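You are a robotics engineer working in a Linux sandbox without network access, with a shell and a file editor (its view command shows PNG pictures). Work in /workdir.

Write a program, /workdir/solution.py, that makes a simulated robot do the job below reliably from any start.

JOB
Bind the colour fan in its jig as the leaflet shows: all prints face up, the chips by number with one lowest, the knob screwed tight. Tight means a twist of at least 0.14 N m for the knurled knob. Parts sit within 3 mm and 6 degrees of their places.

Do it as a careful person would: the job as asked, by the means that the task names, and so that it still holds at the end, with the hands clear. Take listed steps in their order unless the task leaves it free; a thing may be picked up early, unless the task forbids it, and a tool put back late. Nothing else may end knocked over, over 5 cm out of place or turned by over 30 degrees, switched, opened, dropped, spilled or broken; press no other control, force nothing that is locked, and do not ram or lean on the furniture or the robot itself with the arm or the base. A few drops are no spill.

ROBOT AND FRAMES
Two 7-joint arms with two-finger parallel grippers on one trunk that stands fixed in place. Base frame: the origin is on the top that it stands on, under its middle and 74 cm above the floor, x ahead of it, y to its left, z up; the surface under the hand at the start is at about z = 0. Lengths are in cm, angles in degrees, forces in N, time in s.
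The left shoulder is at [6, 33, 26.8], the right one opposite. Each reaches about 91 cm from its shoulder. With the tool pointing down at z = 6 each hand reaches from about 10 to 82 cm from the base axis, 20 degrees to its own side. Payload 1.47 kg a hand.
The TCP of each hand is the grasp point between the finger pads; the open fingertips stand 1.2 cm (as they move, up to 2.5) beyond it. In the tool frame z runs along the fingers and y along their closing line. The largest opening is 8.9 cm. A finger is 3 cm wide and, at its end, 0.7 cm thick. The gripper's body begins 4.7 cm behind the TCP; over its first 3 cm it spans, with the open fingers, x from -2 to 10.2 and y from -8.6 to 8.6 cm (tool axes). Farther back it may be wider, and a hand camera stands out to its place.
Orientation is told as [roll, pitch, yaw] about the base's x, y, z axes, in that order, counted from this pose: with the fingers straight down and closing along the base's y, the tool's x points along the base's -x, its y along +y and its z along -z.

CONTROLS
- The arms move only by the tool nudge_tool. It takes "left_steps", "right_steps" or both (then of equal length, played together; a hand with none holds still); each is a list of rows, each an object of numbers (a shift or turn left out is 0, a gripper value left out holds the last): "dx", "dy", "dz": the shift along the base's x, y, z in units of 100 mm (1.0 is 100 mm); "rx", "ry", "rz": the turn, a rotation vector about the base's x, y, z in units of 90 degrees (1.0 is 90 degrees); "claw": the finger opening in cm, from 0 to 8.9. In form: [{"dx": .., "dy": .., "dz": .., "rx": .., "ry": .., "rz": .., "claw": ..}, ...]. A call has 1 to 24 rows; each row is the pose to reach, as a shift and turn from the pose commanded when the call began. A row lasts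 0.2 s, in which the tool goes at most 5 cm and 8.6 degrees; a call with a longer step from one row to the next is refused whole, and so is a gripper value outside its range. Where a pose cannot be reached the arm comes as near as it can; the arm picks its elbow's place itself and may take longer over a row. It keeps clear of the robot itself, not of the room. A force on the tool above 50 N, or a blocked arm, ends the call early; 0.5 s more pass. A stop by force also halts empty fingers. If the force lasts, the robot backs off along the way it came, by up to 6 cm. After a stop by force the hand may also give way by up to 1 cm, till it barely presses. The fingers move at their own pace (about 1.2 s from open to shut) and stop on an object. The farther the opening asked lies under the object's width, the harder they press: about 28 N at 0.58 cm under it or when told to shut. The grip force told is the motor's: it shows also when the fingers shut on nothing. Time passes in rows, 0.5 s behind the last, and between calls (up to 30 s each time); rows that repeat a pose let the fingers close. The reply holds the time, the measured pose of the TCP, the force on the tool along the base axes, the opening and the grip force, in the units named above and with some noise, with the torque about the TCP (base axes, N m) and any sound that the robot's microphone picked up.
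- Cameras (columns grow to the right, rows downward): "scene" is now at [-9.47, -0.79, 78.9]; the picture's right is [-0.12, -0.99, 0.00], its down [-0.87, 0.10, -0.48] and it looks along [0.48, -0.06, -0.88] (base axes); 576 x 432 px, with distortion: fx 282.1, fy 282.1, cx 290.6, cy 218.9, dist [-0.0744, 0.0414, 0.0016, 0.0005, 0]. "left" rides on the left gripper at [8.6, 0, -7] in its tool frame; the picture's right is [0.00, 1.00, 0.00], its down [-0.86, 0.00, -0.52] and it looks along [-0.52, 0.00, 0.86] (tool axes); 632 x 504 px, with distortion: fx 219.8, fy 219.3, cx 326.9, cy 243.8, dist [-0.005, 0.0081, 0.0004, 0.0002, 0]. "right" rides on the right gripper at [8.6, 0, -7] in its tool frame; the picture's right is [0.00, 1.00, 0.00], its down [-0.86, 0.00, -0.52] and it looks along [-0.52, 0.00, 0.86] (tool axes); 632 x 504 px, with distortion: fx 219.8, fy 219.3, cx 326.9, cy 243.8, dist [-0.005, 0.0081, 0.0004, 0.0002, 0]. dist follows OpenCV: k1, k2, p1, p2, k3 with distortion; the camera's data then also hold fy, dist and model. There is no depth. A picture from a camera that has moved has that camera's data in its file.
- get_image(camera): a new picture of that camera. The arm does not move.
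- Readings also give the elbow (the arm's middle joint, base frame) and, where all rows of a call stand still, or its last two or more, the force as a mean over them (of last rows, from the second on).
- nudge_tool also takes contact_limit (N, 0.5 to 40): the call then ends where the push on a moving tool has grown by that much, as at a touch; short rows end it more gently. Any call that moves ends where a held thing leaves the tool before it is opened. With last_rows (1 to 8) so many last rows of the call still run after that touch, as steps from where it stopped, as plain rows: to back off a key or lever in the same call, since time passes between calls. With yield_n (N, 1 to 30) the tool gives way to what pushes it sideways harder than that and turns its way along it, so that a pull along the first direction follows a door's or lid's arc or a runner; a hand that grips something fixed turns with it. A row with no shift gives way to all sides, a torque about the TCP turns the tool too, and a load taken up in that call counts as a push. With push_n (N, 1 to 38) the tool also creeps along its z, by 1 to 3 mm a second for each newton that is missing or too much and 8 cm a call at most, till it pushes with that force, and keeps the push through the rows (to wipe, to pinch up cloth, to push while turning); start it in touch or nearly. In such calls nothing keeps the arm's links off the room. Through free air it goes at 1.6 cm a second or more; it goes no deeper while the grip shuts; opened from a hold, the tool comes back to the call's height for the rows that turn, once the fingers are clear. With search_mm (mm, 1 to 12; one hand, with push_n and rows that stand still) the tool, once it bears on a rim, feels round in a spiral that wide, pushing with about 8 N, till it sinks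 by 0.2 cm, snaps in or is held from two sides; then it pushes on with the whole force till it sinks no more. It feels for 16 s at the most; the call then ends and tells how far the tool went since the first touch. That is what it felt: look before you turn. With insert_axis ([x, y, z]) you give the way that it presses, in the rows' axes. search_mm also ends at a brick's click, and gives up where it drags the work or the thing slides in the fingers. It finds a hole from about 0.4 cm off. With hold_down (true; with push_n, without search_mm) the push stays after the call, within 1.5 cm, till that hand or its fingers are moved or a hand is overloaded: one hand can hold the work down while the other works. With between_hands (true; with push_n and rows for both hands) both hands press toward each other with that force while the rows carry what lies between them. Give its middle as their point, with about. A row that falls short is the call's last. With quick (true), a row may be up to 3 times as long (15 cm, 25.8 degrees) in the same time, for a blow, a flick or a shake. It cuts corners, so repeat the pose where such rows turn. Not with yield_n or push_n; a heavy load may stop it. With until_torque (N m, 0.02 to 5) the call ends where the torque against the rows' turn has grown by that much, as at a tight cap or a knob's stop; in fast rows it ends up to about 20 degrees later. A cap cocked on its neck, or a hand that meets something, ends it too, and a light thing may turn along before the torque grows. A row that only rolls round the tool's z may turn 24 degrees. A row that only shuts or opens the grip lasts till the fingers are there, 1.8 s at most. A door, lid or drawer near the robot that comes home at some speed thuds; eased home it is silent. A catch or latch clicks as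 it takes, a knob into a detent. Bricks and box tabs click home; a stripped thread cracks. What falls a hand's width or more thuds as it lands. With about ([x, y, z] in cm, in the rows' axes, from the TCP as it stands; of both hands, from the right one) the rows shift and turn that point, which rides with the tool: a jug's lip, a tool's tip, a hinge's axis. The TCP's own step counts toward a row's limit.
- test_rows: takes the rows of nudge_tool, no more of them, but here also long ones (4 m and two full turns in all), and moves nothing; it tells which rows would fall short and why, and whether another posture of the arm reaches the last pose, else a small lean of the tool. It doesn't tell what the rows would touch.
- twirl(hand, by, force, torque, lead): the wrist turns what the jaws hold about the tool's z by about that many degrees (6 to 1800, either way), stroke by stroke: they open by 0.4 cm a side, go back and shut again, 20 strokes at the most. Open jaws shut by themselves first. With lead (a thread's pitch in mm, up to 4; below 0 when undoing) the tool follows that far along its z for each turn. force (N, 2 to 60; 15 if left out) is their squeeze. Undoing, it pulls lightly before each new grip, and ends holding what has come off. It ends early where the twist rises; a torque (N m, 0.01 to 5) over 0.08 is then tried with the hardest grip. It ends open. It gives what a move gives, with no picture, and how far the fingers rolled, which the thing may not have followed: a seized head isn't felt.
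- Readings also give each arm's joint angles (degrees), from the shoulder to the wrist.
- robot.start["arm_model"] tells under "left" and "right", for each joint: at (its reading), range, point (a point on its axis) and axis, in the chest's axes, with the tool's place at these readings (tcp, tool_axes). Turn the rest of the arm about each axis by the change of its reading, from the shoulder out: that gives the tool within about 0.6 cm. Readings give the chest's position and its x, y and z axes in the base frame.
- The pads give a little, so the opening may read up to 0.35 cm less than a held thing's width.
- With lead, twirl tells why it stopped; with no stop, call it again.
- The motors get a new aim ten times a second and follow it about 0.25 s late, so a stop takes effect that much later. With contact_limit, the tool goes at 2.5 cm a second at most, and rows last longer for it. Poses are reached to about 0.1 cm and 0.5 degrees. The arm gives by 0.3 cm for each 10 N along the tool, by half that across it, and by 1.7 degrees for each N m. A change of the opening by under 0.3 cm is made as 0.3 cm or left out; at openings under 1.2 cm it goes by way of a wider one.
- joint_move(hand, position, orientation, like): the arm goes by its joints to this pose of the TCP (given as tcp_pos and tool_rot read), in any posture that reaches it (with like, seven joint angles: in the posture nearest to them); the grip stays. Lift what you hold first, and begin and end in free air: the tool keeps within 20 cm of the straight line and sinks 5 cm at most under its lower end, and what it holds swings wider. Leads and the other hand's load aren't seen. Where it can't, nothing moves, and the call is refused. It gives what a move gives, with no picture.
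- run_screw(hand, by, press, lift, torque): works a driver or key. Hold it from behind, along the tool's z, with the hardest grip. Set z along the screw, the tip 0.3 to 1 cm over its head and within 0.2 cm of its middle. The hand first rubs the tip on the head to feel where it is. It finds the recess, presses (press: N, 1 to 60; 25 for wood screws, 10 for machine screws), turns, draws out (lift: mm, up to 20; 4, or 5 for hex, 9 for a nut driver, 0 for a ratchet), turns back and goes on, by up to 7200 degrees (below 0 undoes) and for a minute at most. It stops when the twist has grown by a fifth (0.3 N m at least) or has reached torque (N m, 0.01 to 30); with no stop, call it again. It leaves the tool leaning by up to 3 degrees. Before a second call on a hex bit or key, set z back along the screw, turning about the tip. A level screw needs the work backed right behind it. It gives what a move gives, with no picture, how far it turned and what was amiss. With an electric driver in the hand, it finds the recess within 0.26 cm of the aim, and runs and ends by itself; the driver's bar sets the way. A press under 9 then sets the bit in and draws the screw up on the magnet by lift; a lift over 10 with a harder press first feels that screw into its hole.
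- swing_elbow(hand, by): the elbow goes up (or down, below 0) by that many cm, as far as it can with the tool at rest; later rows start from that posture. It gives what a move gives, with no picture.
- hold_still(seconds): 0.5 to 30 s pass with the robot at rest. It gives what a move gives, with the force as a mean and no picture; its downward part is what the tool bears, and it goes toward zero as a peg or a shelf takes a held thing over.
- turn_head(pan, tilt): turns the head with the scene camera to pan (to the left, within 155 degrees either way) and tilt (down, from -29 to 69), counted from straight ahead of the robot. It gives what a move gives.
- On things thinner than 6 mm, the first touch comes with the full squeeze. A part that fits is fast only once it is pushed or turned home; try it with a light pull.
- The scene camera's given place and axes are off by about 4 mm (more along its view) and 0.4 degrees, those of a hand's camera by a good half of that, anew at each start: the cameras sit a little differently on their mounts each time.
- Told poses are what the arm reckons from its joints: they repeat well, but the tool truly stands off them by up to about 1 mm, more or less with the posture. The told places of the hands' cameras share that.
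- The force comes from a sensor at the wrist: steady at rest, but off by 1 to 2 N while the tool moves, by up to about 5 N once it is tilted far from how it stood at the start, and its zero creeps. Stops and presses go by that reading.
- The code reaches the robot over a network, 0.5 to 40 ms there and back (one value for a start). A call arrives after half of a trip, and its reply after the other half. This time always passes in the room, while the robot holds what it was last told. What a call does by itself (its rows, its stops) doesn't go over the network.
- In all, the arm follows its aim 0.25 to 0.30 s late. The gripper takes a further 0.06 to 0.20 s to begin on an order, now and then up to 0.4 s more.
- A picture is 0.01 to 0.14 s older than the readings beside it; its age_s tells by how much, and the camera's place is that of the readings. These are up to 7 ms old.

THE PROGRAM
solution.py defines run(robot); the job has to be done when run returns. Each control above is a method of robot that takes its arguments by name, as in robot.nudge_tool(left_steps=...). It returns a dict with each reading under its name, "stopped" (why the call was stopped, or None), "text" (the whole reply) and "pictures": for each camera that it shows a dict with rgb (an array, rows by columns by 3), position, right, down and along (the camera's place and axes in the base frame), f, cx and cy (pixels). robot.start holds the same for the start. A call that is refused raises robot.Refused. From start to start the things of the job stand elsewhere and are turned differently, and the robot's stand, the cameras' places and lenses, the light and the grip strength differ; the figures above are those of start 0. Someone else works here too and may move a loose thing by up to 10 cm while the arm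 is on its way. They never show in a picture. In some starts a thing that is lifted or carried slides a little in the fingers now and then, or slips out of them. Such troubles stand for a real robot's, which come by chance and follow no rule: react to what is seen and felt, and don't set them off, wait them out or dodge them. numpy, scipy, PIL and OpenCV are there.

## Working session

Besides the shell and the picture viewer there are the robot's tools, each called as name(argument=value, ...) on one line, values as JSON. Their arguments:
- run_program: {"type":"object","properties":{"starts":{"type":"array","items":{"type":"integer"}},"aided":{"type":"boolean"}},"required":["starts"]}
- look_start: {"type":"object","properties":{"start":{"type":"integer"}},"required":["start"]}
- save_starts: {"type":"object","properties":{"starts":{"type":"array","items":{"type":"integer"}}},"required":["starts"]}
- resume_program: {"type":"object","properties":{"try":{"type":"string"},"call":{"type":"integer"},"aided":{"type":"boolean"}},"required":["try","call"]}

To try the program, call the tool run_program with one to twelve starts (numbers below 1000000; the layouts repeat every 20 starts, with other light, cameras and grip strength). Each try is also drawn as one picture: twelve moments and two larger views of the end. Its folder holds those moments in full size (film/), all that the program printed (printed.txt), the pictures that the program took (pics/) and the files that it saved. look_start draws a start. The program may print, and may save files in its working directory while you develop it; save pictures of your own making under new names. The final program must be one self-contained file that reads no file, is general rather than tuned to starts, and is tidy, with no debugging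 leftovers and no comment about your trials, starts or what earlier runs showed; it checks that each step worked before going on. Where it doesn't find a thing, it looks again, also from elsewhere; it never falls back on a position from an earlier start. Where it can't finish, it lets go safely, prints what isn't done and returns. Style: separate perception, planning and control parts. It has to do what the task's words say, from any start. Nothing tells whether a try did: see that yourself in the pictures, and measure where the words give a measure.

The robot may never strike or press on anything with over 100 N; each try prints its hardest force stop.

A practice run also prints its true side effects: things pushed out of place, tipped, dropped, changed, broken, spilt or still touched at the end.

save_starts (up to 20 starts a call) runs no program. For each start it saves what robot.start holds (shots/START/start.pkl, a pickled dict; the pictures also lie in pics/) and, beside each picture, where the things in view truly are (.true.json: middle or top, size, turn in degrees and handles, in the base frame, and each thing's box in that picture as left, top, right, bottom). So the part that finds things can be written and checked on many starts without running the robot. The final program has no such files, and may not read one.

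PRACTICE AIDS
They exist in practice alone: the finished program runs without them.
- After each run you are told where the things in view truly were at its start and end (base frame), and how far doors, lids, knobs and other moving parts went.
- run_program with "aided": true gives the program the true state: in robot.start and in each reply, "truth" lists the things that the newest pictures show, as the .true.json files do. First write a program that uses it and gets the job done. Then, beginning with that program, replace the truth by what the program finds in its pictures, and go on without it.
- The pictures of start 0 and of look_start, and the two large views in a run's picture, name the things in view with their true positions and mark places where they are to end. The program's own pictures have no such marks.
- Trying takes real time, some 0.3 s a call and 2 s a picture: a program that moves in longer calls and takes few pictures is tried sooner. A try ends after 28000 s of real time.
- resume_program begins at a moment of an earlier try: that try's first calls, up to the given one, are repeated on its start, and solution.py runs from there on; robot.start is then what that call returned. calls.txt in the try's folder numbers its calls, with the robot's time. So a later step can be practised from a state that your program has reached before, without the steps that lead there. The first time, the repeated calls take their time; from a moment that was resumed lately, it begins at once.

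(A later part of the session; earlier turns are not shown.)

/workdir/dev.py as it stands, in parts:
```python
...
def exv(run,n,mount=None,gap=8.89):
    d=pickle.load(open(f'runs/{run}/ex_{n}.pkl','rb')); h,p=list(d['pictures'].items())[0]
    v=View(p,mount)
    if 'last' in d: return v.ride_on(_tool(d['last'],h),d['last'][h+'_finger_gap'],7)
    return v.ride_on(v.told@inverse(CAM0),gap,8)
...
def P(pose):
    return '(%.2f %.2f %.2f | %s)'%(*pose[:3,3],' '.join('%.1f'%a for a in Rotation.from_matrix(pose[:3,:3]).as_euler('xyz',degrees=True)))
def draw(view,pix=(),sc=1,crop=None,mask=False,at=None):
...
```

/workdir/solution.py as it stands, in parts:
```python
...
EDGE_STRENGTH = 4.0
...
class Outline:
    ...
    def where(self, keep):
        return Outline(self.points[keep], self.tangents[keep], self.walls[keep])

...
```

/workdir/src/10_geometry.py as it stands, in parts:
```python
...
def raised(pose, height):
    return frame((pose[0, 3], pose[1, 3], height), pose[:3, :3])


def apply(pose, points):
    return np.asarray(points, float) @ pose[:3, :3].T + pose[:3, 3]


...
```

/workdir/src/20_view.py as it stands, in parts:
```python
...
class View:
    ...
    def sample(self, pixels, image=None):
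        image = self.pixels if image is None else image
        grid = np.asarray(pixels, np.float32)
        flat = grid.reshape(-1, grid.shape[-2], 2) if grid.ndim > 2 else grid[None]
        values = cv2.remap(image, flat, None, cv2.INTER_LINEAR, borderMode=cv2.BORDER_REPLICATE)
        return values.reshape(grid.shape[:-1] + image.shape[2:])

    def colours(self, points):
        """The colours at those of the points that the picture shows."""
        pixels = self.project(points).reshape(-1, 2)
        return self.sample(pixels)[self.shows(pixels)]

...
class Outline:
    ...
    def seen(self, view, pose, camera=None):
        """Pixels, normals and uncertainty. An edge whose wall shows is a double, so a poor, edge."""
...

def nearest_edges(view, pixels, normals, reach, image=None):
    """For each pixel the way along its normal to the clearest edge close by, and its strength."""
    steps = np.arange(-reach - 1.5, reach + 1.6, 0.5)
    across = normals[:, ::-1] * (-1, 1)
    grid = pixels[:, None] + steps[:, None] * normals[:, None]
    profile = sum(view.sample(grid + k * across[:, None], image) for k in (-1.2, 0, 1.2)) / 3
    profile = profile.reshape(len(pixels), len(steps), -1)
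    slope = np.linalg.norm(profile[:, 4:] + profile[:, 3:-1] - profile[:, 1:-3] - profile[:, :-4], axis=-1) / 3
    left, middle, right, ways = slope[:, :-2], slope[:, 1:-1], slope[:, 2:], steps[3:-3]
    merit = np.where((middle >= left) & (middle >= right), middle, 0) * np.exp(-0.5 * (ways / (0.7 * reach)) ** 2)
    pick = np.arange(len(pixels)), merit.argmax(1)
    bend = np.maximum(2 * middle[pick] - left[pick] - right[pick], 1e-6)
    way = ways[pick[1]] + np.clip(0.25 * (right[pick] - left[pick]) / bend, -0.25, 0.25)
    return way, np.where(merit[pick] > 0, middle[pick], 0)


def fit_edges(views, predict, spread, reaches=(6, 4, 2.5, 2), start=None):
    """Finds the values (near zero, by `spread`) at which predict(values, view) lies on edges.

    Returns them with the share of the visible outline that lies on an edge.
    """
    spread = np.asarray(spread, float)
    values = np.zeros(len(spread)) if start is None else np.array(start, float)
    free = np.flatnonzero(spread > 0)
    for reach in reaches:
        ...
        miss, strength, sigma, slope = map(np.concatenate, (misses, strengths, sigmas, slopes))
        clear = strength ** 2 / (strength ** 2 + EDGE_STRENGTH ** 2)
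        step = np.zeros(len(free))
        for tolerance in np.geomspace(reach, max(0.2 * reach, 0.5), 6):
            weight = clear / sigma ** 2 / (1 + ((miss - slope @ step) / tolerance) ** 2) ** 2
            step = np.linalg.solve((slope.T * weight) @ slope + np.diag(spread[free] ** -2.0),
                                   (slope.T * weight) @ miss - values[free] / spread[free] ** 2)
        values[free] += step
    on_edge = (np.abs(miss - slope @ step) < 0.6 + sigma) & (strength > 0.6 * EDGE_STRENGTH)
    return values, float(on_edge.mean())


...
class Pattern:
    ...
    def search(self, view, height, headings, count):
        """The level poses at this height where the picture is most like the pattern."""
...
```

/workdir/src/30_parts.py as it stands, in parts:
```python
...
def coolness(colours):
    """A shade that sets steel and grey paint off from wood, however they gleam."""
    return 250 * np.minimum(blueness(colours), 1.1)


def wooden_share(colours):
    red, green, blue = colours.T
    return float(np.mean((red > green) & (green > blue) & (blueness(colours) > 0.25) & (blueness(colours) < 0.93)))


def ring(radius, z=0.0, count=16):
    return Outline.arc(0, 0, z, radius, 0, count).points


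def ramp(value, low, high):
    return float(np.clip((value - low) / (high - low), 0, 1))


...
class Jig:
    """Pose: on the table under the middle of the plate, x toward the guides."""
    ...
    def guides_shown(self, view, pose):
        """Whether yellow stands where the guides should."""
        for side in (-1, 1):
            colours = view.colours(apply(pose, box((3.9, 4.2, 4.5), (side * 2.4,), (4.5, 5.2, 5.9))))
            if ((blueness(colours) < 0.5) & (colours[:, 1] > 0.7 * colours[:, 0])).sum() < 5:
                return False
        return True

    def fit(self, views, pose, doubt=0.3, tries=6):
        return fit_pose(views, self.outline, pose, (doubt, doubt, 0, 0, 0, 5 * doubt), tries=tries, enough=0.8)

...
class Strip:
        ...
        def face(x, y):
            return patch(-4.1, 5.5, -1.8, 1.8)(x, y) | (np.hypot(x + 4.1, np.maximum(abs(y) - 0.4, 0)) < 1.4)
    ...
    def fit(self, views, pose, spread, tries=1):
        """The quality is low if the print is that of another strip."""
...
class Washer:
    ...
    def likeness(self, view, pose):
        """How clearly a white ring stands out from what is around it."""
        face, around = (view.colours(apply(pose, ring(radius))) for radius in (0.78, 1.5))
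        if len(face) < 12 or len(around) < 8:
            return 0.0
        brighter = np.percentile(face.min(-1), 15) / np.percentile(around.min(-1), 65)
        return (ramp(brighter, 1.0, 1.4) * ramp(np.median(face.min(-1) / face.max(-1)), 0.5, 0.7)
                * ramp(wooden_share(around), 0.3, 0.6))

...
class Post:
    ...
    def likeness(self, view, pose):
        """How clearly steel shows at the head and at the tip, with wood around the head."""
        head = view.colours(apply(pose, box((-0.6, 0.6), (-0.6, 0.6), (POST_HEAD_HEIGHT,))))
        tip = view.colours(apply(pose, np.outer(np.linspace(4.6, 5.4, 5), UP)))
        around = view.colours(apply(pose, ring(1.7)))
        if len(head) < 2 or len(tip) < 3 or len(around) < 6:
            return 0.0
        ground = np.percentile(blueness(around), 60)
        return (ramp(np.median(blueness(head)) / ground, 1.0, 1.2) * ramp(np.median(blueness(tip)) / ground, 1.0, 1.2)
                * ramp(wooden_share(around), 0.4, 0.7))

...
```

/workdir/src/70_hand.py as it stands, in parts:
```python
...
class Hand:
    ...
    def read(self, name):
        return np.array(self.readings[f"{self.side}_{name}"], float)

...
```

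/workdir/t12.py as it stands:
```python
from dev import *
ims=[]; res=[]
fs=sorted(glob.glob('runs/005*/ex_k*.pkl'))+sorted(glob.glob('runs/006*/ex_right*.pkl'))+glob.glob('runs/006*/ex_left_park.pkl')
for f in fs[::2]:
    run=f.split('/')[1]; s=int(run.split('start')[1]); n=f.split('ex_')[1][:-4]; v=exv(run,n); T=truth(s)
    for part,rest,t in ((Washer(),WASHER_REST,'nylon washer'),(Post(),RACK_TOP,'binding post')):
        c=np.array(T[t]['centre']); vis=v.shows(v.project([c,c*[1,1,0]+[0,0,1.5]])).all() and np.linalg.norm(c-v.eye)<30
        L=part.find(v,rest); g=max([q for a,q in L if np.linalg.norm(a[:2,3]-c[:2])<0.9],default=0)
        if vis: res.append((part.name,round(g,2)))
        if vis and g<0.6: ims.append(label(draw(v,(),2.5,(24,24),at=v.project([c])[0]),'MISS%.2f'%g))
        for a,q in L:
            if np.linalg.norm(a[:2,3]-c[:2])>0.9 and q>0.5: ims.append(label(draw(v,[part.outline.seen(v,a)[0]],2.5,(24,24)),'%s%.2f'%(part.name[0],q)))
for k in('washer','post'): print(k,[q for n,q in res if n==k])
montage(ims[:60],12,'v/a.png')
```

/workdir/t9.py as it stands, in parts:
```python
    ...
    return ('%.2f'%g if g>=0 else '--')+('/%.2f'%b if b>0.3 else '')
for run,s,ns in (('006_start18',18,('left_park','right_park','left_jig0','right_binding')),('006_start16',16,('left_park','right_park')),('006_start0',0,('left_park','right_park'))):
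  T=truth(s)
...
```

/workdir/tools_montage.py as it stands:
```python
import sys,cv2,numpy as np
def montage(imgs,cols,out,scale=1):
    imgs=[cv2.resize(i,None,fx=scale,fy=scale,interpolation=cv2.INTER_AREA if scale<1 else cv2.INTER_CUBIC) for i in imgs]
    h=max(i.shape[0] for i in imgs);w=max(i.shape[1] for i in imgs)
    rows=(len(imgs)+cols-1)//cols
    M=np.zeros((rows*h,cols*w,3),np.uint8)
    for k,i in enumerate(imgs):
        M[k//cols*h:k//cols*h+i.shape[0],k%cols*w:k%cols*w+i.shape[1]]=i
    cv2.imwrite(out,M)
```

View /workdir/v/a.png

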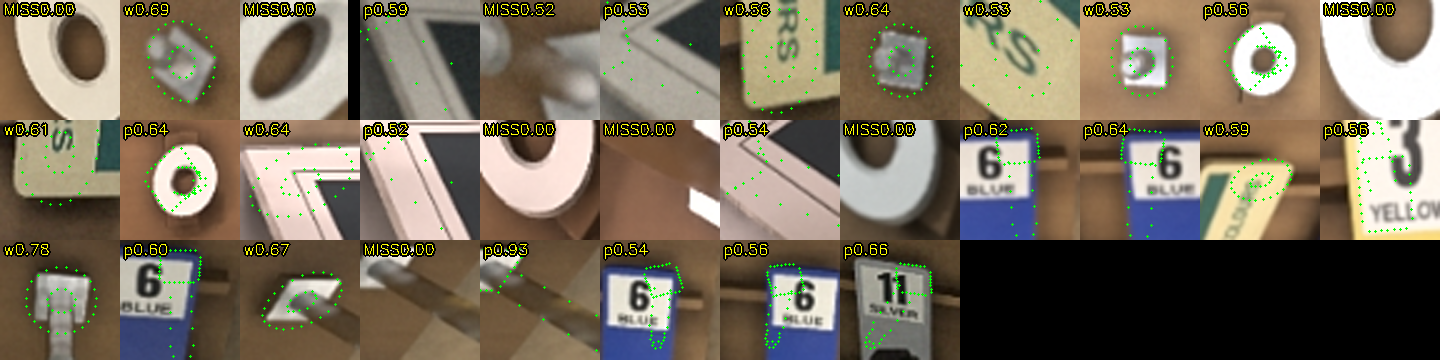

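```bash
cd /workdir && python3 - <<'E'
s=open('src/20_view.py').read()
a=s.index("def nearest_edges"); b=s.index("def fit_edges")
s=s[:a]+'''def nearest_edges(view, pixels, normals, reach):
    """For each pixel the way along its normal to the clearest edge close by, and its strength.

    An edge that runs askew counts for less.
    """
    steps = np.arange(-reach - 1.5, reach + 1.6, 0.5)
    across = normals[:, ::-1] * (-1, 1)
    grid = pixels[:, None] + steps[:, None] * normals[:, None]
    before, through, after = (view.sample(grid + k * across[:, None]) for k in (-1.2, 0, 1.2))
    profile = (before + through + after) / 3
    slope = np.linalg.norm(profile[:, 4:] + profile[:, 3:-1] - profile[:, 1:-3] - profile[:, :-4], axis=-1) / 3
    askew = np.linalg.norm(after - before, axis=-1)[:, 3:-3] / 2.4
    left, middle, right, ways = slope[:, :-2], slope[:, 1:-1], slope[:, 2:], steps[3:-3]
    strength = np.where((middle >= left) & (middle >= right), np.maximum(middle - 1.2 * askew, 0), 0)
    pick = np.arange(len(pixels)), (strength * np.exp(-0.5 * (ways / (0.7 * reach)) ** 2)).argmax(1)
    bend = np.maximum(2 * middle[pick] - left[pick] - right[pick], 1e-6)
    return ways[pick[1]] + np.clip(0.25 * (right[pick] - left[pick]) / bend, -0.25, 0.25), strength[pick]


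'''+s[b:]
s=s.replace("(strength > 0.6 * EDGE_STRENGTH)","(strength > 0.5 * EDGE_STRENGTH)")
open('src/20_view.py','w').write(s)
s=open('src/30_parts.py').read()
s=s.replace("""        face, around = (view.colours(apply(pose, ring(radius))) for radius in (0.78, 1.5))
        if len(face) < 12 or len(around) < 8:
            return 0.0
        brighter = np.percentile(face.min(-1), 15) / np.percentile(around.min(-1), 65)
""","""        hole, face, around = (view.colours(apply(pose, ring(radius))) for radius in (0.2, 0.78, 1.5))
        if min(len(hole), len(face), len(around)) < 8:
            return 0.0
        brighter = np.percentile(face.min(-1), 15) / max(np.percentile(around.min(-1), 65), np.median(hole.min(-1)))
""")
s=s.replace("ramp(wooden_share(around), 0.4, 0.7)","ramp(wooden_share(around), 0.5, 0.8)")
open('src/30_parts.py','w').write(s)
E
cat > t11.py <<'E'
from dev import *
ims=[]
for run,n in (('006_start16','right_park'),('006_start16','left_park')):
    v=exv(run,n); part=Jig()
    G=[raised(g,0) for g in part.pattern.search(v,1,range(0,180,4),4)]; L=[part.fit([v],g) for g in G]; print([part.guides_shown(v,a) for a,q in L])
    print([(P(g),P(a),round(q,2)) for g,(a,q) in zip(G,L)])
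    im=draw(v,[part.outline.seen(v,a)[0] for a,q in L],1.0); ims.append(np.repeat(np.clip(coolness(v.pixels)*.9,0,255).astype(np.uint8)[...,None],3,-1))
montage(ims,2,'v/b.png')
E
python3 t11.py; python3 t9.py | cut -c1-250; python3 t12.py
```

```text
[False, False, False, False]
[('(22.47 -2.20 0.00 | 0.0 0.0 96.0)', '(22.72 -1.95 0.00 | 0.0 0.0 94.5)', 0.49), ('(6.56 -33.31 0.00 | 0.0 0.0 172.0)', '(6.21 -34.22 0.00 | 0.0 0.0 172.0)', 0.3), ('(4.84 -34.01 0.00 | 0.0 0.0 84.0)', '(4.59 -33.82 0.00 | 0.0 0.0 86.8)', 0.36), ('(7.30 -31.97 0.00 | 0.0 0.0 104.0)', '(7.65 -31.64 0.00 | 0.0 0.0 100.7)', 0.35)]
[False, False, False, False]
[('(22.14 -0.24 0.00 | 0.0 0.0 96.0)', '(21.58 0.50 0.00 | 0.0 0.0 90.7)', 0.49), ('(4.94 33.35 0.00 | 0.0 0.0 96.0)', '(4.95 34.21 0.00 | 0.0 0.0 96.1)', 0.39), ('(6.62 33.05 0.00 | 0.0 0.0 8.0)', '(6.61 33.92 0.00 | 0.0 0.0 -1.1)', 0.33), ('(20.18 -1.93 0.00 | 0.0 0.0 4.0)', '(19.94 -1.50 0.00 | 0.0 0.0 0.2)', 0.65)]
006_start18 left_park t 1.1 0.5 0.6 0[1.0]:0.92 1[0.8]:-- 2[1.0]:1.00 4[1.0]:1.00 5[0.8]:0.98 7[1.0]:1.00 8[1.0]:0.95 9[1.0]:0.81/0.34 10[0.4]:-- 11[0.4]:0.97 12[1.0]:1.00 13[0.2]:--/0.54
   jig [('(26.01 9.12 0.00 | 0.0 0.0 0.1)', 0.75)] W -- P --/0.38
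006_start18 right_park t 0.8 0.2 0.3 1[0.5]:0.87 3[1.0]:1.00 6[1.0]:0.95/0.46 8[1.0]:0.99 10[1.0]:0.99 13[0.8]:1.00
   jig [] W 1.00 P 0.70/0.42
006_start18 left_jig0 t 0.8 0.3 0.5 1[1.0]:0.97 2[1.0]:1.00 3[0.5]:-- 4[1.0]:0.98/0.40 5[0.5]:-- 6[0.5]:--/0.37 7[0.4]:-- 8[1.0]:1.00 9[0.8]:--/0.59 10[0.7]:-- 11[1.0]:0.97 12[0.9]:0.94 13[0.9]:1.00
   jig [('(25.95 8.93 0.00 | 0.0 0.0 0.1)', 0.84)] W -- P --/0.36
006_start18 right_binding t 0.4 0.2 0.3 1[0.4]:0.98 3[1.0]:1.00 6[1.0]:1.00 8[0.9]:0.99 10[0.7]:--
   jig [] W 0.89 P 0.80
006_start16 left_park t 0.7 0.4 0.5 0[1.0]:0.90 2[1.0]:1.00 4[1.0]:1.00/0.36 5[1.0]:0.97 7[1.0]:0.99 8[0.5]:-- 9[0.4]:-- 11[1.0]:0.99 12[1.0]:1.00 13[0.0]:--/0.39
   jig [] W -- P --
006_start16 right_park t 0.9 0.2 0.3 0[0.0]:--/0.46 1[1.0]:0.81 2[0.5]:-- 3[1.0]:1.00 6[1.0]:0.87 8[0.8]:0.91/0.68 9[0.9]:-- 10[1.0]:0.97 13[1.0]:1.00/0.42
   jig [] W 1.00 P 0.76
006_start0 left_park t 0.7 0.2 0.3 0[1.0]:0.93 2[0.9]:0.92 4[1.0]:0.98 5[1.0]:0.90 7[1.0]:0.98 8[0.0]:--/0.41 9[1.0]:-- 11[1.0]:0.92 12[1.0]:0.96 13[0.0]:--/0.34
   jig [] W -- P --/0.32
006_start0 right_park t 0.6 0.2 0.3 0[0.0]:--/0.51 1[1.0]:0.95 2[0.5]:-- 3[0.8]:0.00 4[0.0]:--/0.41 6[1.0]:0.96/0.48 8[1.0]:1.00 9[0.9]:-- 10[0.8]:0.98 13[1.0]:1.00
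   jig [('(31.11 -6.54 0.00 | 0.0 0.0 -0.0)', 0.83)] W 1.00 P 0.82/0.45
washer [1.0, 1.0, 1.0, 0.73, 1.0, 0.64, 0.81, 1.0, 1.0, 1.0, 1.0, 1.0, 0.97, 1.0, 0.81, 0.92, 1.0, 1.0, 1.0, 0.93, 1.0, 1.0, 0.95, 1.0, 1.0, 1.0, 1.0, 1.0, 1.0, 0.89, 0.89, 1.0]
post [0.84, 0.58, 0.82, 0.44, 0.8, 0.67, 0.84, 0.8, 0.76, 0.88, 0.88, 0.8, 0.74, 0.8, 0.9, 0.0, 0.66, 0.54, 0.74, 0.72, 0.8, 0.87, 0.82, 0.72, 0.86, 0.76, 0.8, 0, 0.7]
```

```bash
cd /workdir && ls && wc -l src/*.py && cat build.sh && cat src/00_head.py src/10_geometry.py
```

```text
__pycache__
build.sh
dev.py
devlog.py
digits.txt
expA.py
expB.py
expC.py
expD.py
expE.py
expF.py
explib.py
geo.py
kin.py
lg.py
m0.pkl
m0b.pkl
pics
runs
shots
solution.py
src
start0
t1.py
t10.py
t11.py
t12.py
t2.py
t3.py
t4.py
t5.py
t6.py
t7.py
t8.py
t9.py
tools_montage.py
tr.py
v
v.py
vk.py
zoom.py
   60 src/00_head.py
   92 src/10_geometry.py
  276 src/20_view.py
  205 src/30_parts.py
   79 src/50_arm.py
   66 src/70_hand.py
  778 total
#!/bin/bash
# build.sh [extra files]: concatenates src and extras into solution.py
cd /workdir; cat src/*.py "$@" > solution.py; python3 -m py_compile solution.py
"""Binds the colour fan: post, back cover, chips 1 to 12, title cover, washer, knob."""

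import cv2
import numpy as np
from scipy.spatial.transform import Rotation

# All lengths are in cm, angles in degrees.

# The gripper: openings, and how far the fingertips then stand beyond the TCP.
FINGER_ARC = ((0.0, 2.0, 3.6, 5.0, 6.0, 7.0, 8.9), (2.48, 2.53, 2.47, 2.31, 2.13, 1.9, 1.26))
PAD_WIDTH = 3.0

# Heights of what a part can rest on.
TABLE_TOP, PLATE_TOP, RACK_TOP, WASHER_REST, RAIL_TOP = 0.0, 1.0, 1.2, 1.9, 2.0

# The jig, from the middle of its plate with x toward the guides.
POCKET_X, POCKET_FLOOR, BED_TOP, GUIDE_X, GUIDE_TOP = -4.25, 1.5, 2.0, 4.2, 6.0

# The parts.
STRIP_WIDTH, STRIP_HOLE_X, CHIP_THICKNESS, COVER_THICKNESS = 3.6, -4.0, 0.24, 0.3
POST_HEAD, POST_HEAD_HEIGHT, POST_WIDTH, POST_SHOULDER, POST_LENGTH = 1.6, 0.4, 0.8, 4.4, 5.5
WASHER_WIDTH, WASHER_THICKNESS, HOLE_WIDTH = 2.2, 0.4, 0.9
KNOB_WIDTH, KNOB_HEIGHT, THREAD_PITCH_MM = 2.4, 1.35, 1.25

EDGE_STRENGTH = 4.0

WOOD, STEEL, PAPER, INK = (130, 104, 78), (165, 163, 163), (228, 228, 228), (45, 46, 48)
CREAM, STRIPE_GREEN, PLATE_BLUE = (232, 220, 178), (60, 102, 92), (92, 103, 112)
CHIP_COLOURS = ((205, 55, 50), (220, 118, 52), (222, 192, 48), (52, 110, 58), (46, 122, 128), (62, 82, 165),
                (76, 52, 110), (235, 155, 182), (115, 82, 58), (88, 91, 96), (166, 172, 182), (208, 212, 212))

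# The numbers on the chips' labels, in cells of 0.15 cm.
NUMBERS = """
......++.... ....++++.... ....+++..... .....++++... ...++++++... .....++.....
....+##+.... ...+####+... ...+####+... ....+###+... ...#####+... ...+####+...
....###+.... ...###+##... ...##+##+... ....+###+... ...##++++... ...##++##...
....+##+.... ...##++##... ...##.+##... ....####+... ...##+...... ...##+.#+...
.....+#+.... ...##++##... .....+##+... ....#+##+... ...#####.... ...##+......
.....+##.... ......+#+... .....+##.... ...+#+##+... ...##+##+... ...##+##+...
.....+##.... .....+##+... .....+##+... ...+#.##+... ...++.+##... ...######...
.....+##.... .....##+.... ......+#+... ...##.##+... ......+##... ...##++##...
.....+##.... ....+#+..... ...##.+##... ...##+##+... ...##.+##... ...##++##...
.....+#+.... ...+##+..... ...##.+#+... ..+######... ...##++##... ...##++##...
.....+#+.... ...#####+... ...#####+... ...+++##+... ...#####+... ...#####+...
.....+#+.... ...######... ...+###+.... ......+#+... ...+####.... ...+####+...
...++++++... .....++..... .....++..... ..++...+++.. ...+++..++.. ..++...++...
...######... ...+####+... ....####+... .+##+.####+. ..+##+.+##.. .+##..####+.
...+++###... ...##+###... ...+##+#+... +###++##+##. .+###++###.. +###++##+##.
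......##+... ...##.+##... ...##+.##... ++##+##+.##. .++##+++##.. ++##++#+.##+
.....+##.... ...##++#+... ...##+.##... ..##+##+.##. ...##+.+##.. ..##++#+.##+
.....##+.... ...+####+... ...##++##... ..##+##+.##. ...##+.+##.. ..##+...+##.
.....##+.... ...#####+... ...+#####... ..##+##+.##. ...##+.+##.. ..##....##+.
....+##..... ...##.+##... ....+++##... ..##+##+.##. ...##+.+##.. ..##...+##..
....##+..... ...##.+##... .......##... ..##+##+.##. ...##+.+##.. ..##..+##...
....##+..... ...##++##... ...+#++##... ..##+##+.##. ...##+.+##.. ..##+.##+...
...+##+..... ...#####+... ...+####+... ..##++#####. ...##+.+##.. ..##.+##+++.
...+##...... ....####.... ....####.... ..##+.+###+. ...##+.+##.. ..##.+#####+
"""


# =============================================================================
# Geometry
# =============================================================================

UP = np.array([0.0, 0.0, 1.0])
TOOL_DOWN = np.diag([-1.0, 1.0, -1.0])


def unit(v):
    v = np.asarray(v, float)
    return v / np.maximum(np.linalg.norm(v, axis=-1, keepdims=True), 1e-9)


def frame(position=(0, 0, 0), axes=None):
    """A 4 x 4 pose."""
    pose = np.eye(4)
    pose[:3, 3] = position
    if axes is not None:
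        pose[:3, :3] = axes
    return pose


def spin(x=0.0, y=0.0, z=0.0):
    """The rotation matrix of a rotation vector in degrees."""
    return cv2.Rodrigues(np.radians([float(x), float(y), float(z)]))[0]


def level(x, y, z, heading=0.0):
    return frame((x, y, z), spin(z=heading))


def offset(values):
    """The pose of a shift (three values) and a rotation vector (three values)."""
    return frame(values[:3], spin(*values[3:6]))


def shifted(pose, by):
    return frame(pose[:3, 3] + by, pose[:3, :3])


def raised(pose, height):
    return frame((pose[0, 3], pose[1, 3], height), pose[:3, :3])


def apply(pose, points):
    return np.asarray(points, float) @ pose[:3, :3].T + pose[:3, 3]


def inverse(pose):
    return frame(-pose[:3, 3] @ pose[:3, :3], pose[:3, :3].T)


def turn_between(a, b):
    """The rotation vector (degrees, base axes) that turns pose a into pose b."""
    return Rotation.from_matrix(b[:3, :3] @ a[:3, :3].T).as_rotvec(degrees=True)


def distance(a, b):
    return float(np.linalg.norm(a[:3, 3] - b[:3, 3]))


def between(a, b, share):
    return frame(a[:3, 3] + share * (b[:3, 3] - a[:3, 3]),
                 spin(*(share * turn_between(a, b))) @ a[:3, :3])


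def heading(pose):
    return float(np.degrees(np.arctan2(pose[1, 0], pose[0, 0])))


def tilt(pose):
    return float(np.degrees(np.arccos(np.clip(pose[2, 2], -1, 1))))


def wrapped(angle, period=360.0):
    return (angle + period / 2) % period - period / 2


def tool_axes(yaw, lean=0.0):
    """Fingers down. The camera stands toward `yaw`; with `lean` the wrist leans toward it."""
    return spin(z=yaw + 180) @ spin(y=-lean) @ TOOL_DOWN


def box(xs, ys, zs):
    return np.array([(x, y, z) for x in xs for y in ys for z in zs], float)


def fingertip_depth(opening):
    """How far the fingertips stand beyond the TCP; they move on arcs."""
    return float(np.interp(opening, *FINGER_ARC))
```

```bash
cd /workdir && cat src/20_view.py
```

```text
# =============================================================================
# Perception: pictures, and fitting of known outlines to them
# =============================================================================

class View:
    """One picture with its camera. `mount` corrects the told pose of the camera."""

    def __init__(self, picture, mount=None):
        self.rgb = np.ascontiguousarray(picture["rgb"])
        self.pixels = self.rgb.astype(np.float32)
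        u, _, vt = np.linalg.svd(np.array([picture[k] for k in ("right", "down", "along")]).T)
        self.told = frame(picture["position"], u @ vt)
        self.pose = self.told if mount is None else self.told @ mount
        self.focal = np.array([picture["f"], picture.get("fy", picture["f"])])
        self.centre = np.array([picture["cx"], picture["cy"]])
        self.lens = np.array(picture.get("dist", np.zeros(5)), float)
        self.free = np.ones(self.rgb.shape[:2], np.uint8)
        self.brightness = float(np.median(self.pixels[:300:4, ::4]))
        self.tool = None

    def ride_on(self, tool, opening, margin=5):
        """Marks what the gripper that carries the camera hides."""
        self.tool = tool
        for corners in gripper_hulls(opening):
            self.cover(apply(tool, corners), margin)
        return self

    @property
    def eye(self):
        return self.pose[:3, 3]

    def project(self, points, pose=None):
        pose = self.pose if pose is None else pose
        local = (np.asarray(points, float) - pose[:3, 3]) @ pose[:3, :3]
        depth = np.maximum(local[..., 2], 0.2)
        x, y = np.clip(local[..., 0] / depth, -3, 3), np.clip(local[..., 1] / depth, -3, 3)
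        k1, k2, p1, p2, k3 = self.lens
        r2 = np.minimum(x * x + y * y, 4.0)
        gain = 1 + r2 * (k1 + r2 * (k2 + r2 * k3))
        bent = np.stack([x * gain + 2 * p1 * x * y + p2 * (r2 + 2 * x * x),
                         y * gain + 2 * p2 * x * y + p1 * (r2 + 2 * y * y)], -1)
        return bent * self.focal + self.centre

    def ray(self, pixel):
        matrix = np.array([[self.focal[0], 0, self.centre[0]], [0, self.focal[1], self.centre[1]], [0, 0, 1]])
        x, y = cv2.undistortPoints(np.array(pixel, float).reshape(1, 1, 2), matrix, self.lens).ravel()
        return unit(self.pose[:3, :3] @ [x, y, 1.0])

    def on_plane(self, pixel, height):
        ray = self.ray(pixel)
        return self.eye + ray * (height - self.eye[2]) / min(ray[2], -0.05)

    def cover(self, corners, margin=2):
        """Marks what the convex body with these corners hides."""
        hull = cv2.convexHull(self.project(corners).round().astype(np.int32))
        cv2.fillConvexPoly(self.free, hull, 0)
        cv2.polylines(self.free, [hull], True, 0, 2 * margin)

    def shows(self, pixels, border=3):
        rows, cols = self.free.shape
        u, v = np.moveaxis(np.round(pixels).astype(int), -1, 0)
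        inside = (u >= border) & (u < cols - border) & (v >= border) & (v < rows - border)
        return inside & (self.free[np.clip(v, 0, rows - 1), np.clip(u, 0, cols - 1)] > 0)

    def sample(self, pixels, image=None):
        image = self.pixels if image is None else image
        grid = np.asarray(pixels, np.float32)
        flat = grid.reshape(-1, grid.shape[-2], 2) if grid.ndim > 2 else grid[None]
        values = cv2.remap(image, flat, None, cv2.INTER_LINEAR, borderMode=cv2.BORDER_REPLICATE)
        return values.reshape(grid.shape[:-1] + image.shape[2:])

    def colours(self, points):
        """The colours at those of the points that the picture shows."""
        pixels = self.project(points).reshape(-1, 2)
        return self.sample(pixels)[self.shows(pixels)]

    def flatten(self, pose, xs, ys):
        """The plane z = 0 of a pose as a picture (rows along x), and where it is seen."""
        x, y = np.meshgrid(xs, ys, indexing="ij")
        pixels = self.project(apply(pose, np.stack([x, y, 0 * x], -1)))
        return self.sample(pixels), self.shows(pixels)


def gripper_hulls(opening):
    """Convex bodies (tool frame) that cover the gripper in its own camera."""
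    half, tip = opening / 2, fingertip_depth(opening)
    hulls = [box((-4, 3.75), (-4.6, 4.6), (-6.4, -5.0))]
    for side in (-1, 1):
        knuckle = box((-1.5, 1.5), (side * (half + 0.2), side * (half + 2.6)), (tip - 5.4, tip - 3.3))
        pad = box((-1.5, 1.5), (side * half, side * (half + 0.7)), (tip - 3.7, tip))
        root = box((-1.5, 2.0), (side * 1.5, side * 7.5), (-7.5, -6.0))
        hulls += [pad, np.vstack([box((-1.5, 1.5), (side * (half + 0.7),), (tip,)), knuckle]),
                  np.vstack([knuckle, root])]
    return hulls


class Outline:
    """Edge points of a part with their tangents.

    `walls` is the depth of the wall beneath an edge. A point with a radius lies on the axis of a
    round piece and stands for the flank that is seen on one side of it.
    """

    def __init__(self, points, tangents, walls=0.0, radii=0.0):
        self.points = points
        self.tangents = np.broadcast_to(tangents, points.shape)
        self.walls, self.radii = (np.broadcast_to(np.asarray(v, float), len(points)) for v in (walls, radii))

    def __add__(self, other):
        return Outline(*(np.concatenate([getattr(self, k), getattr(other, k)])
                         for k in ("points", "tangents", "walls", "radii")))

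    @staticmethod
    def line(a, b, z, wall, count):
        a, b = np.array([*a, z], float), np.array([*b, z], float)
        return Outline(a + (np.arange(count)[:, None] + 1) / (count + 1) * (b - a), unit(b - a), wall)

    @staticmethod
    def rectangle(x0, x1, y0, y1, z, wall, counts):
        corners = [(x0, y0), (x1, y0), (x1, y1), (x0, y1), (x0, y0)]
        sides = [Outline.line(corners[k], corners[k + 1], z, wall, counts[k % 2]) for k in range(4)]
        return sum(sides[1:], sides[0])

    @staticmethod
    def arc(x, y, z, radius, wall, count, start=0.0, end=360.0):
        """Counterclockwise for a rim, clockwise for a hole."""
        angles = np.radians(start + (end - start) * (np.arange(count) + 0.5) / count)
        cos, sin = np.cos(angles), np.sin(angles)
        return Outline(np.stack([x + radius * cos, y + radius * sin, z + 0 * cos], -1),
                       np.sign(end - start) * np.stack([-sin, cos, 0 * cos], -1), wall)

    @staticmethod
    def flanks(z0, z1, radius, count):
        points = np.outer(np.linspace(z0, z1, count), UP)
        return Outline(points, UP, 0, radius) + Outline(points, UP, 0, -radius)

    def seen(self, view, pose, camera=None):
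        """Pixels, normals and uncertainty. An edge whose wall shows is a double, so a poor, edge."""
        points, tangents = apply(pose, self.points), self.tangents @ pose[:3, :3].T
        if self.radii.any():
            points = points + self.radii[:, None] * unit(np.cross(tangents, points - view.eye))
        pixels, ahead, foot = view.project(
            [points, points + 0.02 * tangents, points - self.walls[:, None] * pose[:3, 2]], camera)
        normals = unit(ahead - pixels)[:, ::-1] * (-1, 1)
        wall = np.maximum(np.sum((foot - pixels) * normals, -1), 0)
        blurred = 0.6 * wall * np.exp(-(wall / 4) ** 2)
        return pixels + blurred[:, None] * normals, normals, np.hypot(0.4, 0.4 * np.minimum(wall, 3.0))


def nearest_edges(view, pixels, normals, reach):
    """For each pixel the way along its normal to the clearest edge close by, and its strength.

    An edge that runs askew counts for less.
    """
    steps = np.arange(-reach - 1.5, reach + 1.6, 0.5)
    across = normals[:, ::-1] * (-1, 1)
    grid = pixels[:, None] + steps[:, None] * normals[:, None]
    before, through, after = (view.sample(grid + k * across[:, None]) for k in (-1.2, 0, 1.2))
    profile = (before + through + after) / 3
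    slope = np.linalg.norm(profile[:, 4:] + profile[:, 3:-1] - profile[:, 1:-3] - profile[:, :-4], axis=-1) / 3
    askew = np.linalg.norm(after - before, axis=-1)[:, 3:-3] / 2.4
    left, middle, right, ways = slope[:, :-2], slope[:, 1:-1], slope[:, 2:], steps[3:-3]
    strength = np.where((middle >= left) & (middle >= right), np.maximum(middle - 1.2 * askew, 0), 0)
    pick = np.arange(len(pixels)), (strength * np.exp(-0.5 * (ways / (0.7 * reach)) ** 2)).argmax(1)
    bend = np.maximum(2 * middle[pick] - left[pick] - right[pick], 1e-6)
    return ways[pick[1]] + np.clip(0.25 * (right[pick] - left[pick]) / bend, -0.25, 0.25), strength[pick]


def fit_edges(views, predict, spread, reaches=(6, 4, 2.5, 2), start=None):
    """Finds the values (near zero, by `spread`) at which predict(values, view) lies on edges.

    Returns them with the share of the visible outline that lies on an edge.
    """
    spread = np.asarray(spread, float)
    values = np.zeros(len(spread)) if start is None else np.array(start, float)
    free = np.flatnonzero(spread > 0)
    for reach in reaches:
        misses, strengths, sigmas, slopes = [], [], [], []
        for view in views:
            pixels, normals, sigma = predict(values, view)
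            keep = view.shows(pixels)
            if not keep.any():
                continue
            miss, strength = nearest_edges(view, pixels[keep], normals[keep], reach)
            moved = [predict(values + 1e-3 * np.eye(len(values))[k], view)[0] for k in free]
            slopes.append(np.sum((np.array(moved) - pixels) * normals, -1).T[keep] / 1e-3)
            misses.append(miss)
            strengths.append(strength)
            sigmas.append(sigma[keep])
        if sum(map(len, misses)) < 8:
            return values, 0.0
        miss, strength, sigma, slope = map(np.concatenate, (misses, strengths, sigmas, slopes))
        clear = strength ** 2 / (strength ** 2 + EDGE_STRENGTH ** 2)
        step = np.zeros(len(free))
        for tolerance in np.geomspace(reach, max(0.2 * reach, 0.5), 6):
            weight = clear / sigma ** 2 / (1 + ((miss - slope @ step) / tolerance) ** 2) ** 2
            step = np.linalg.solve((slope.T * weight) @ slope + np.diag(spread[free] ** -2.0),
                                   (slope.T * weight) @ miss - values[free] / spread[free] ** 2)
        values[free] += step
    on_edge = (np.abs(miss - slope @ step) < 0.6 + sigma) & (strength > 0.5 * EDGE_STRENGTH)
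    return values, float(on_edge.mean())


def fit_pose(views, outline, pose, spread, reaches=(5, 3.5, 2.5, 2), tries=1, enough=0.88, judge=None):
    """Refines a pose; `spread` tells how far it may shift and turn along its own axes.

    Further tries begin at scattered poses, until the fit is good enough. `judge` gives a factor
    on the quality of a fitted pose.
    """
    scatter = np.random.default_rng(0).normal(size=(tries, 6)) * spread
    scatter[0] = 0
    best, best_quality = pose, -1.0
    for start in scatter:
        values, quality = fit_edges(views, lambda v, view: outline.seen(view, pose @ offset(v)), spread, reaches, start)
        if judge is not None:
            quality *= judge(pose @ offset(values))
        if quality > best_quality + 0.02:
            best, best_quality = pose @ offset(values), quality
        if best_quality >= enough:
            break
    return best, best_quality


def visible_share(view, outline, pose):
    return float(view.shows(outline.seen(view, pose)[0]).mean())


class Pattern:
    """How something flat looks from above, to search pictures for it."""

    def __init__(self, length, width, cell, ground, layers, shade=lambda colours: colours):
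        """`layers` lists (shape, colour); a shape tells for x and y whether they lie in it.

        `shade` turns colours into the values that are compared.
        """
        counts = [2 * round(size / cell / 2) + 1 for size in (length, width)]
        x, y = np.meshgrid(*((np.arange(4 * n) - 2 * n + 0.5) * cell / 4 for n in counts), indexing="ij")
        image = np.full(x.shape + (3,), ground, np.float32)
        for shape, colour in layers:
            image[shape(x, y)] = colour
        self.cell, self.shade = cell, shade
        self.image = cv2.GaussianBlur(shade(cv2.resize(image, counts[::-1], interpolation=cv2.INTER_AREA)), (0, 0), 0.7)

    def search(self, view, height, headings, count):
        """The level poses at this height where the picture is most like the pattern."""
        half = int(min(1.15 * (view.eye[2] - height) + 6, 45.0) / self.cell)
        centre = view.on_plane(view.centre - (0, 50), height)[:2]
        span = np.arange(-half, half + 1) * self.cell
        flat, seen = view.flatten(level(*centre, height), span, span)
        flat[~seen] = np.median(flat[seen], 0)
        flat = cv2.GaussianBlur(self.shade(flat), (0, 0), 0.6)
        # A fine chequer keeps faint shadows from scoring as well as real contrast.
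        chequer = (np.indices(flat.shape)[:2].sum(0) % 2 * 12).astype(np.float32)
        margin = np.array(self.image.shape[:2]) // 2
        peaks = []
        for angle in headings:
            turned = cv2.warpAffine(flat, cv2.getRotationMatrix2D((half, half), -angle, 1), seen.shape)
            score = cv2.matchTemplate(turned + chequer, self.image, cv2.TM_CCOEFF_NORMED)
            for cell in np.argwhere((score == cv2.dilate(score, np.ones((9, 9)))) & (score > 0.3)):
                place = centre + spin(z=angle)[:2, :2] @ (cell + margin - half) * self.cell
                peaks.append((score[tuple(cell)], *place, angle))
        poses = []
        for _, x, y, angle in sorted(peaks, reverse=True):
            if len(poses) < count and all(np.hypot(*(pose[:2, 3] - (x, y))) > 1.5 for pose in poses):
                poses.append(level(x, y, height, angle))
        return poses


def patch(x0, x1, y0, y1):
    return lambda x, y: (x0 < x) & (x < x1) & (y0 < y) & (y < y1)


def disc(diameter, centre=0.0):
    return lambda x, y: np.hypot(x - centre, y) < diameter / 2
```

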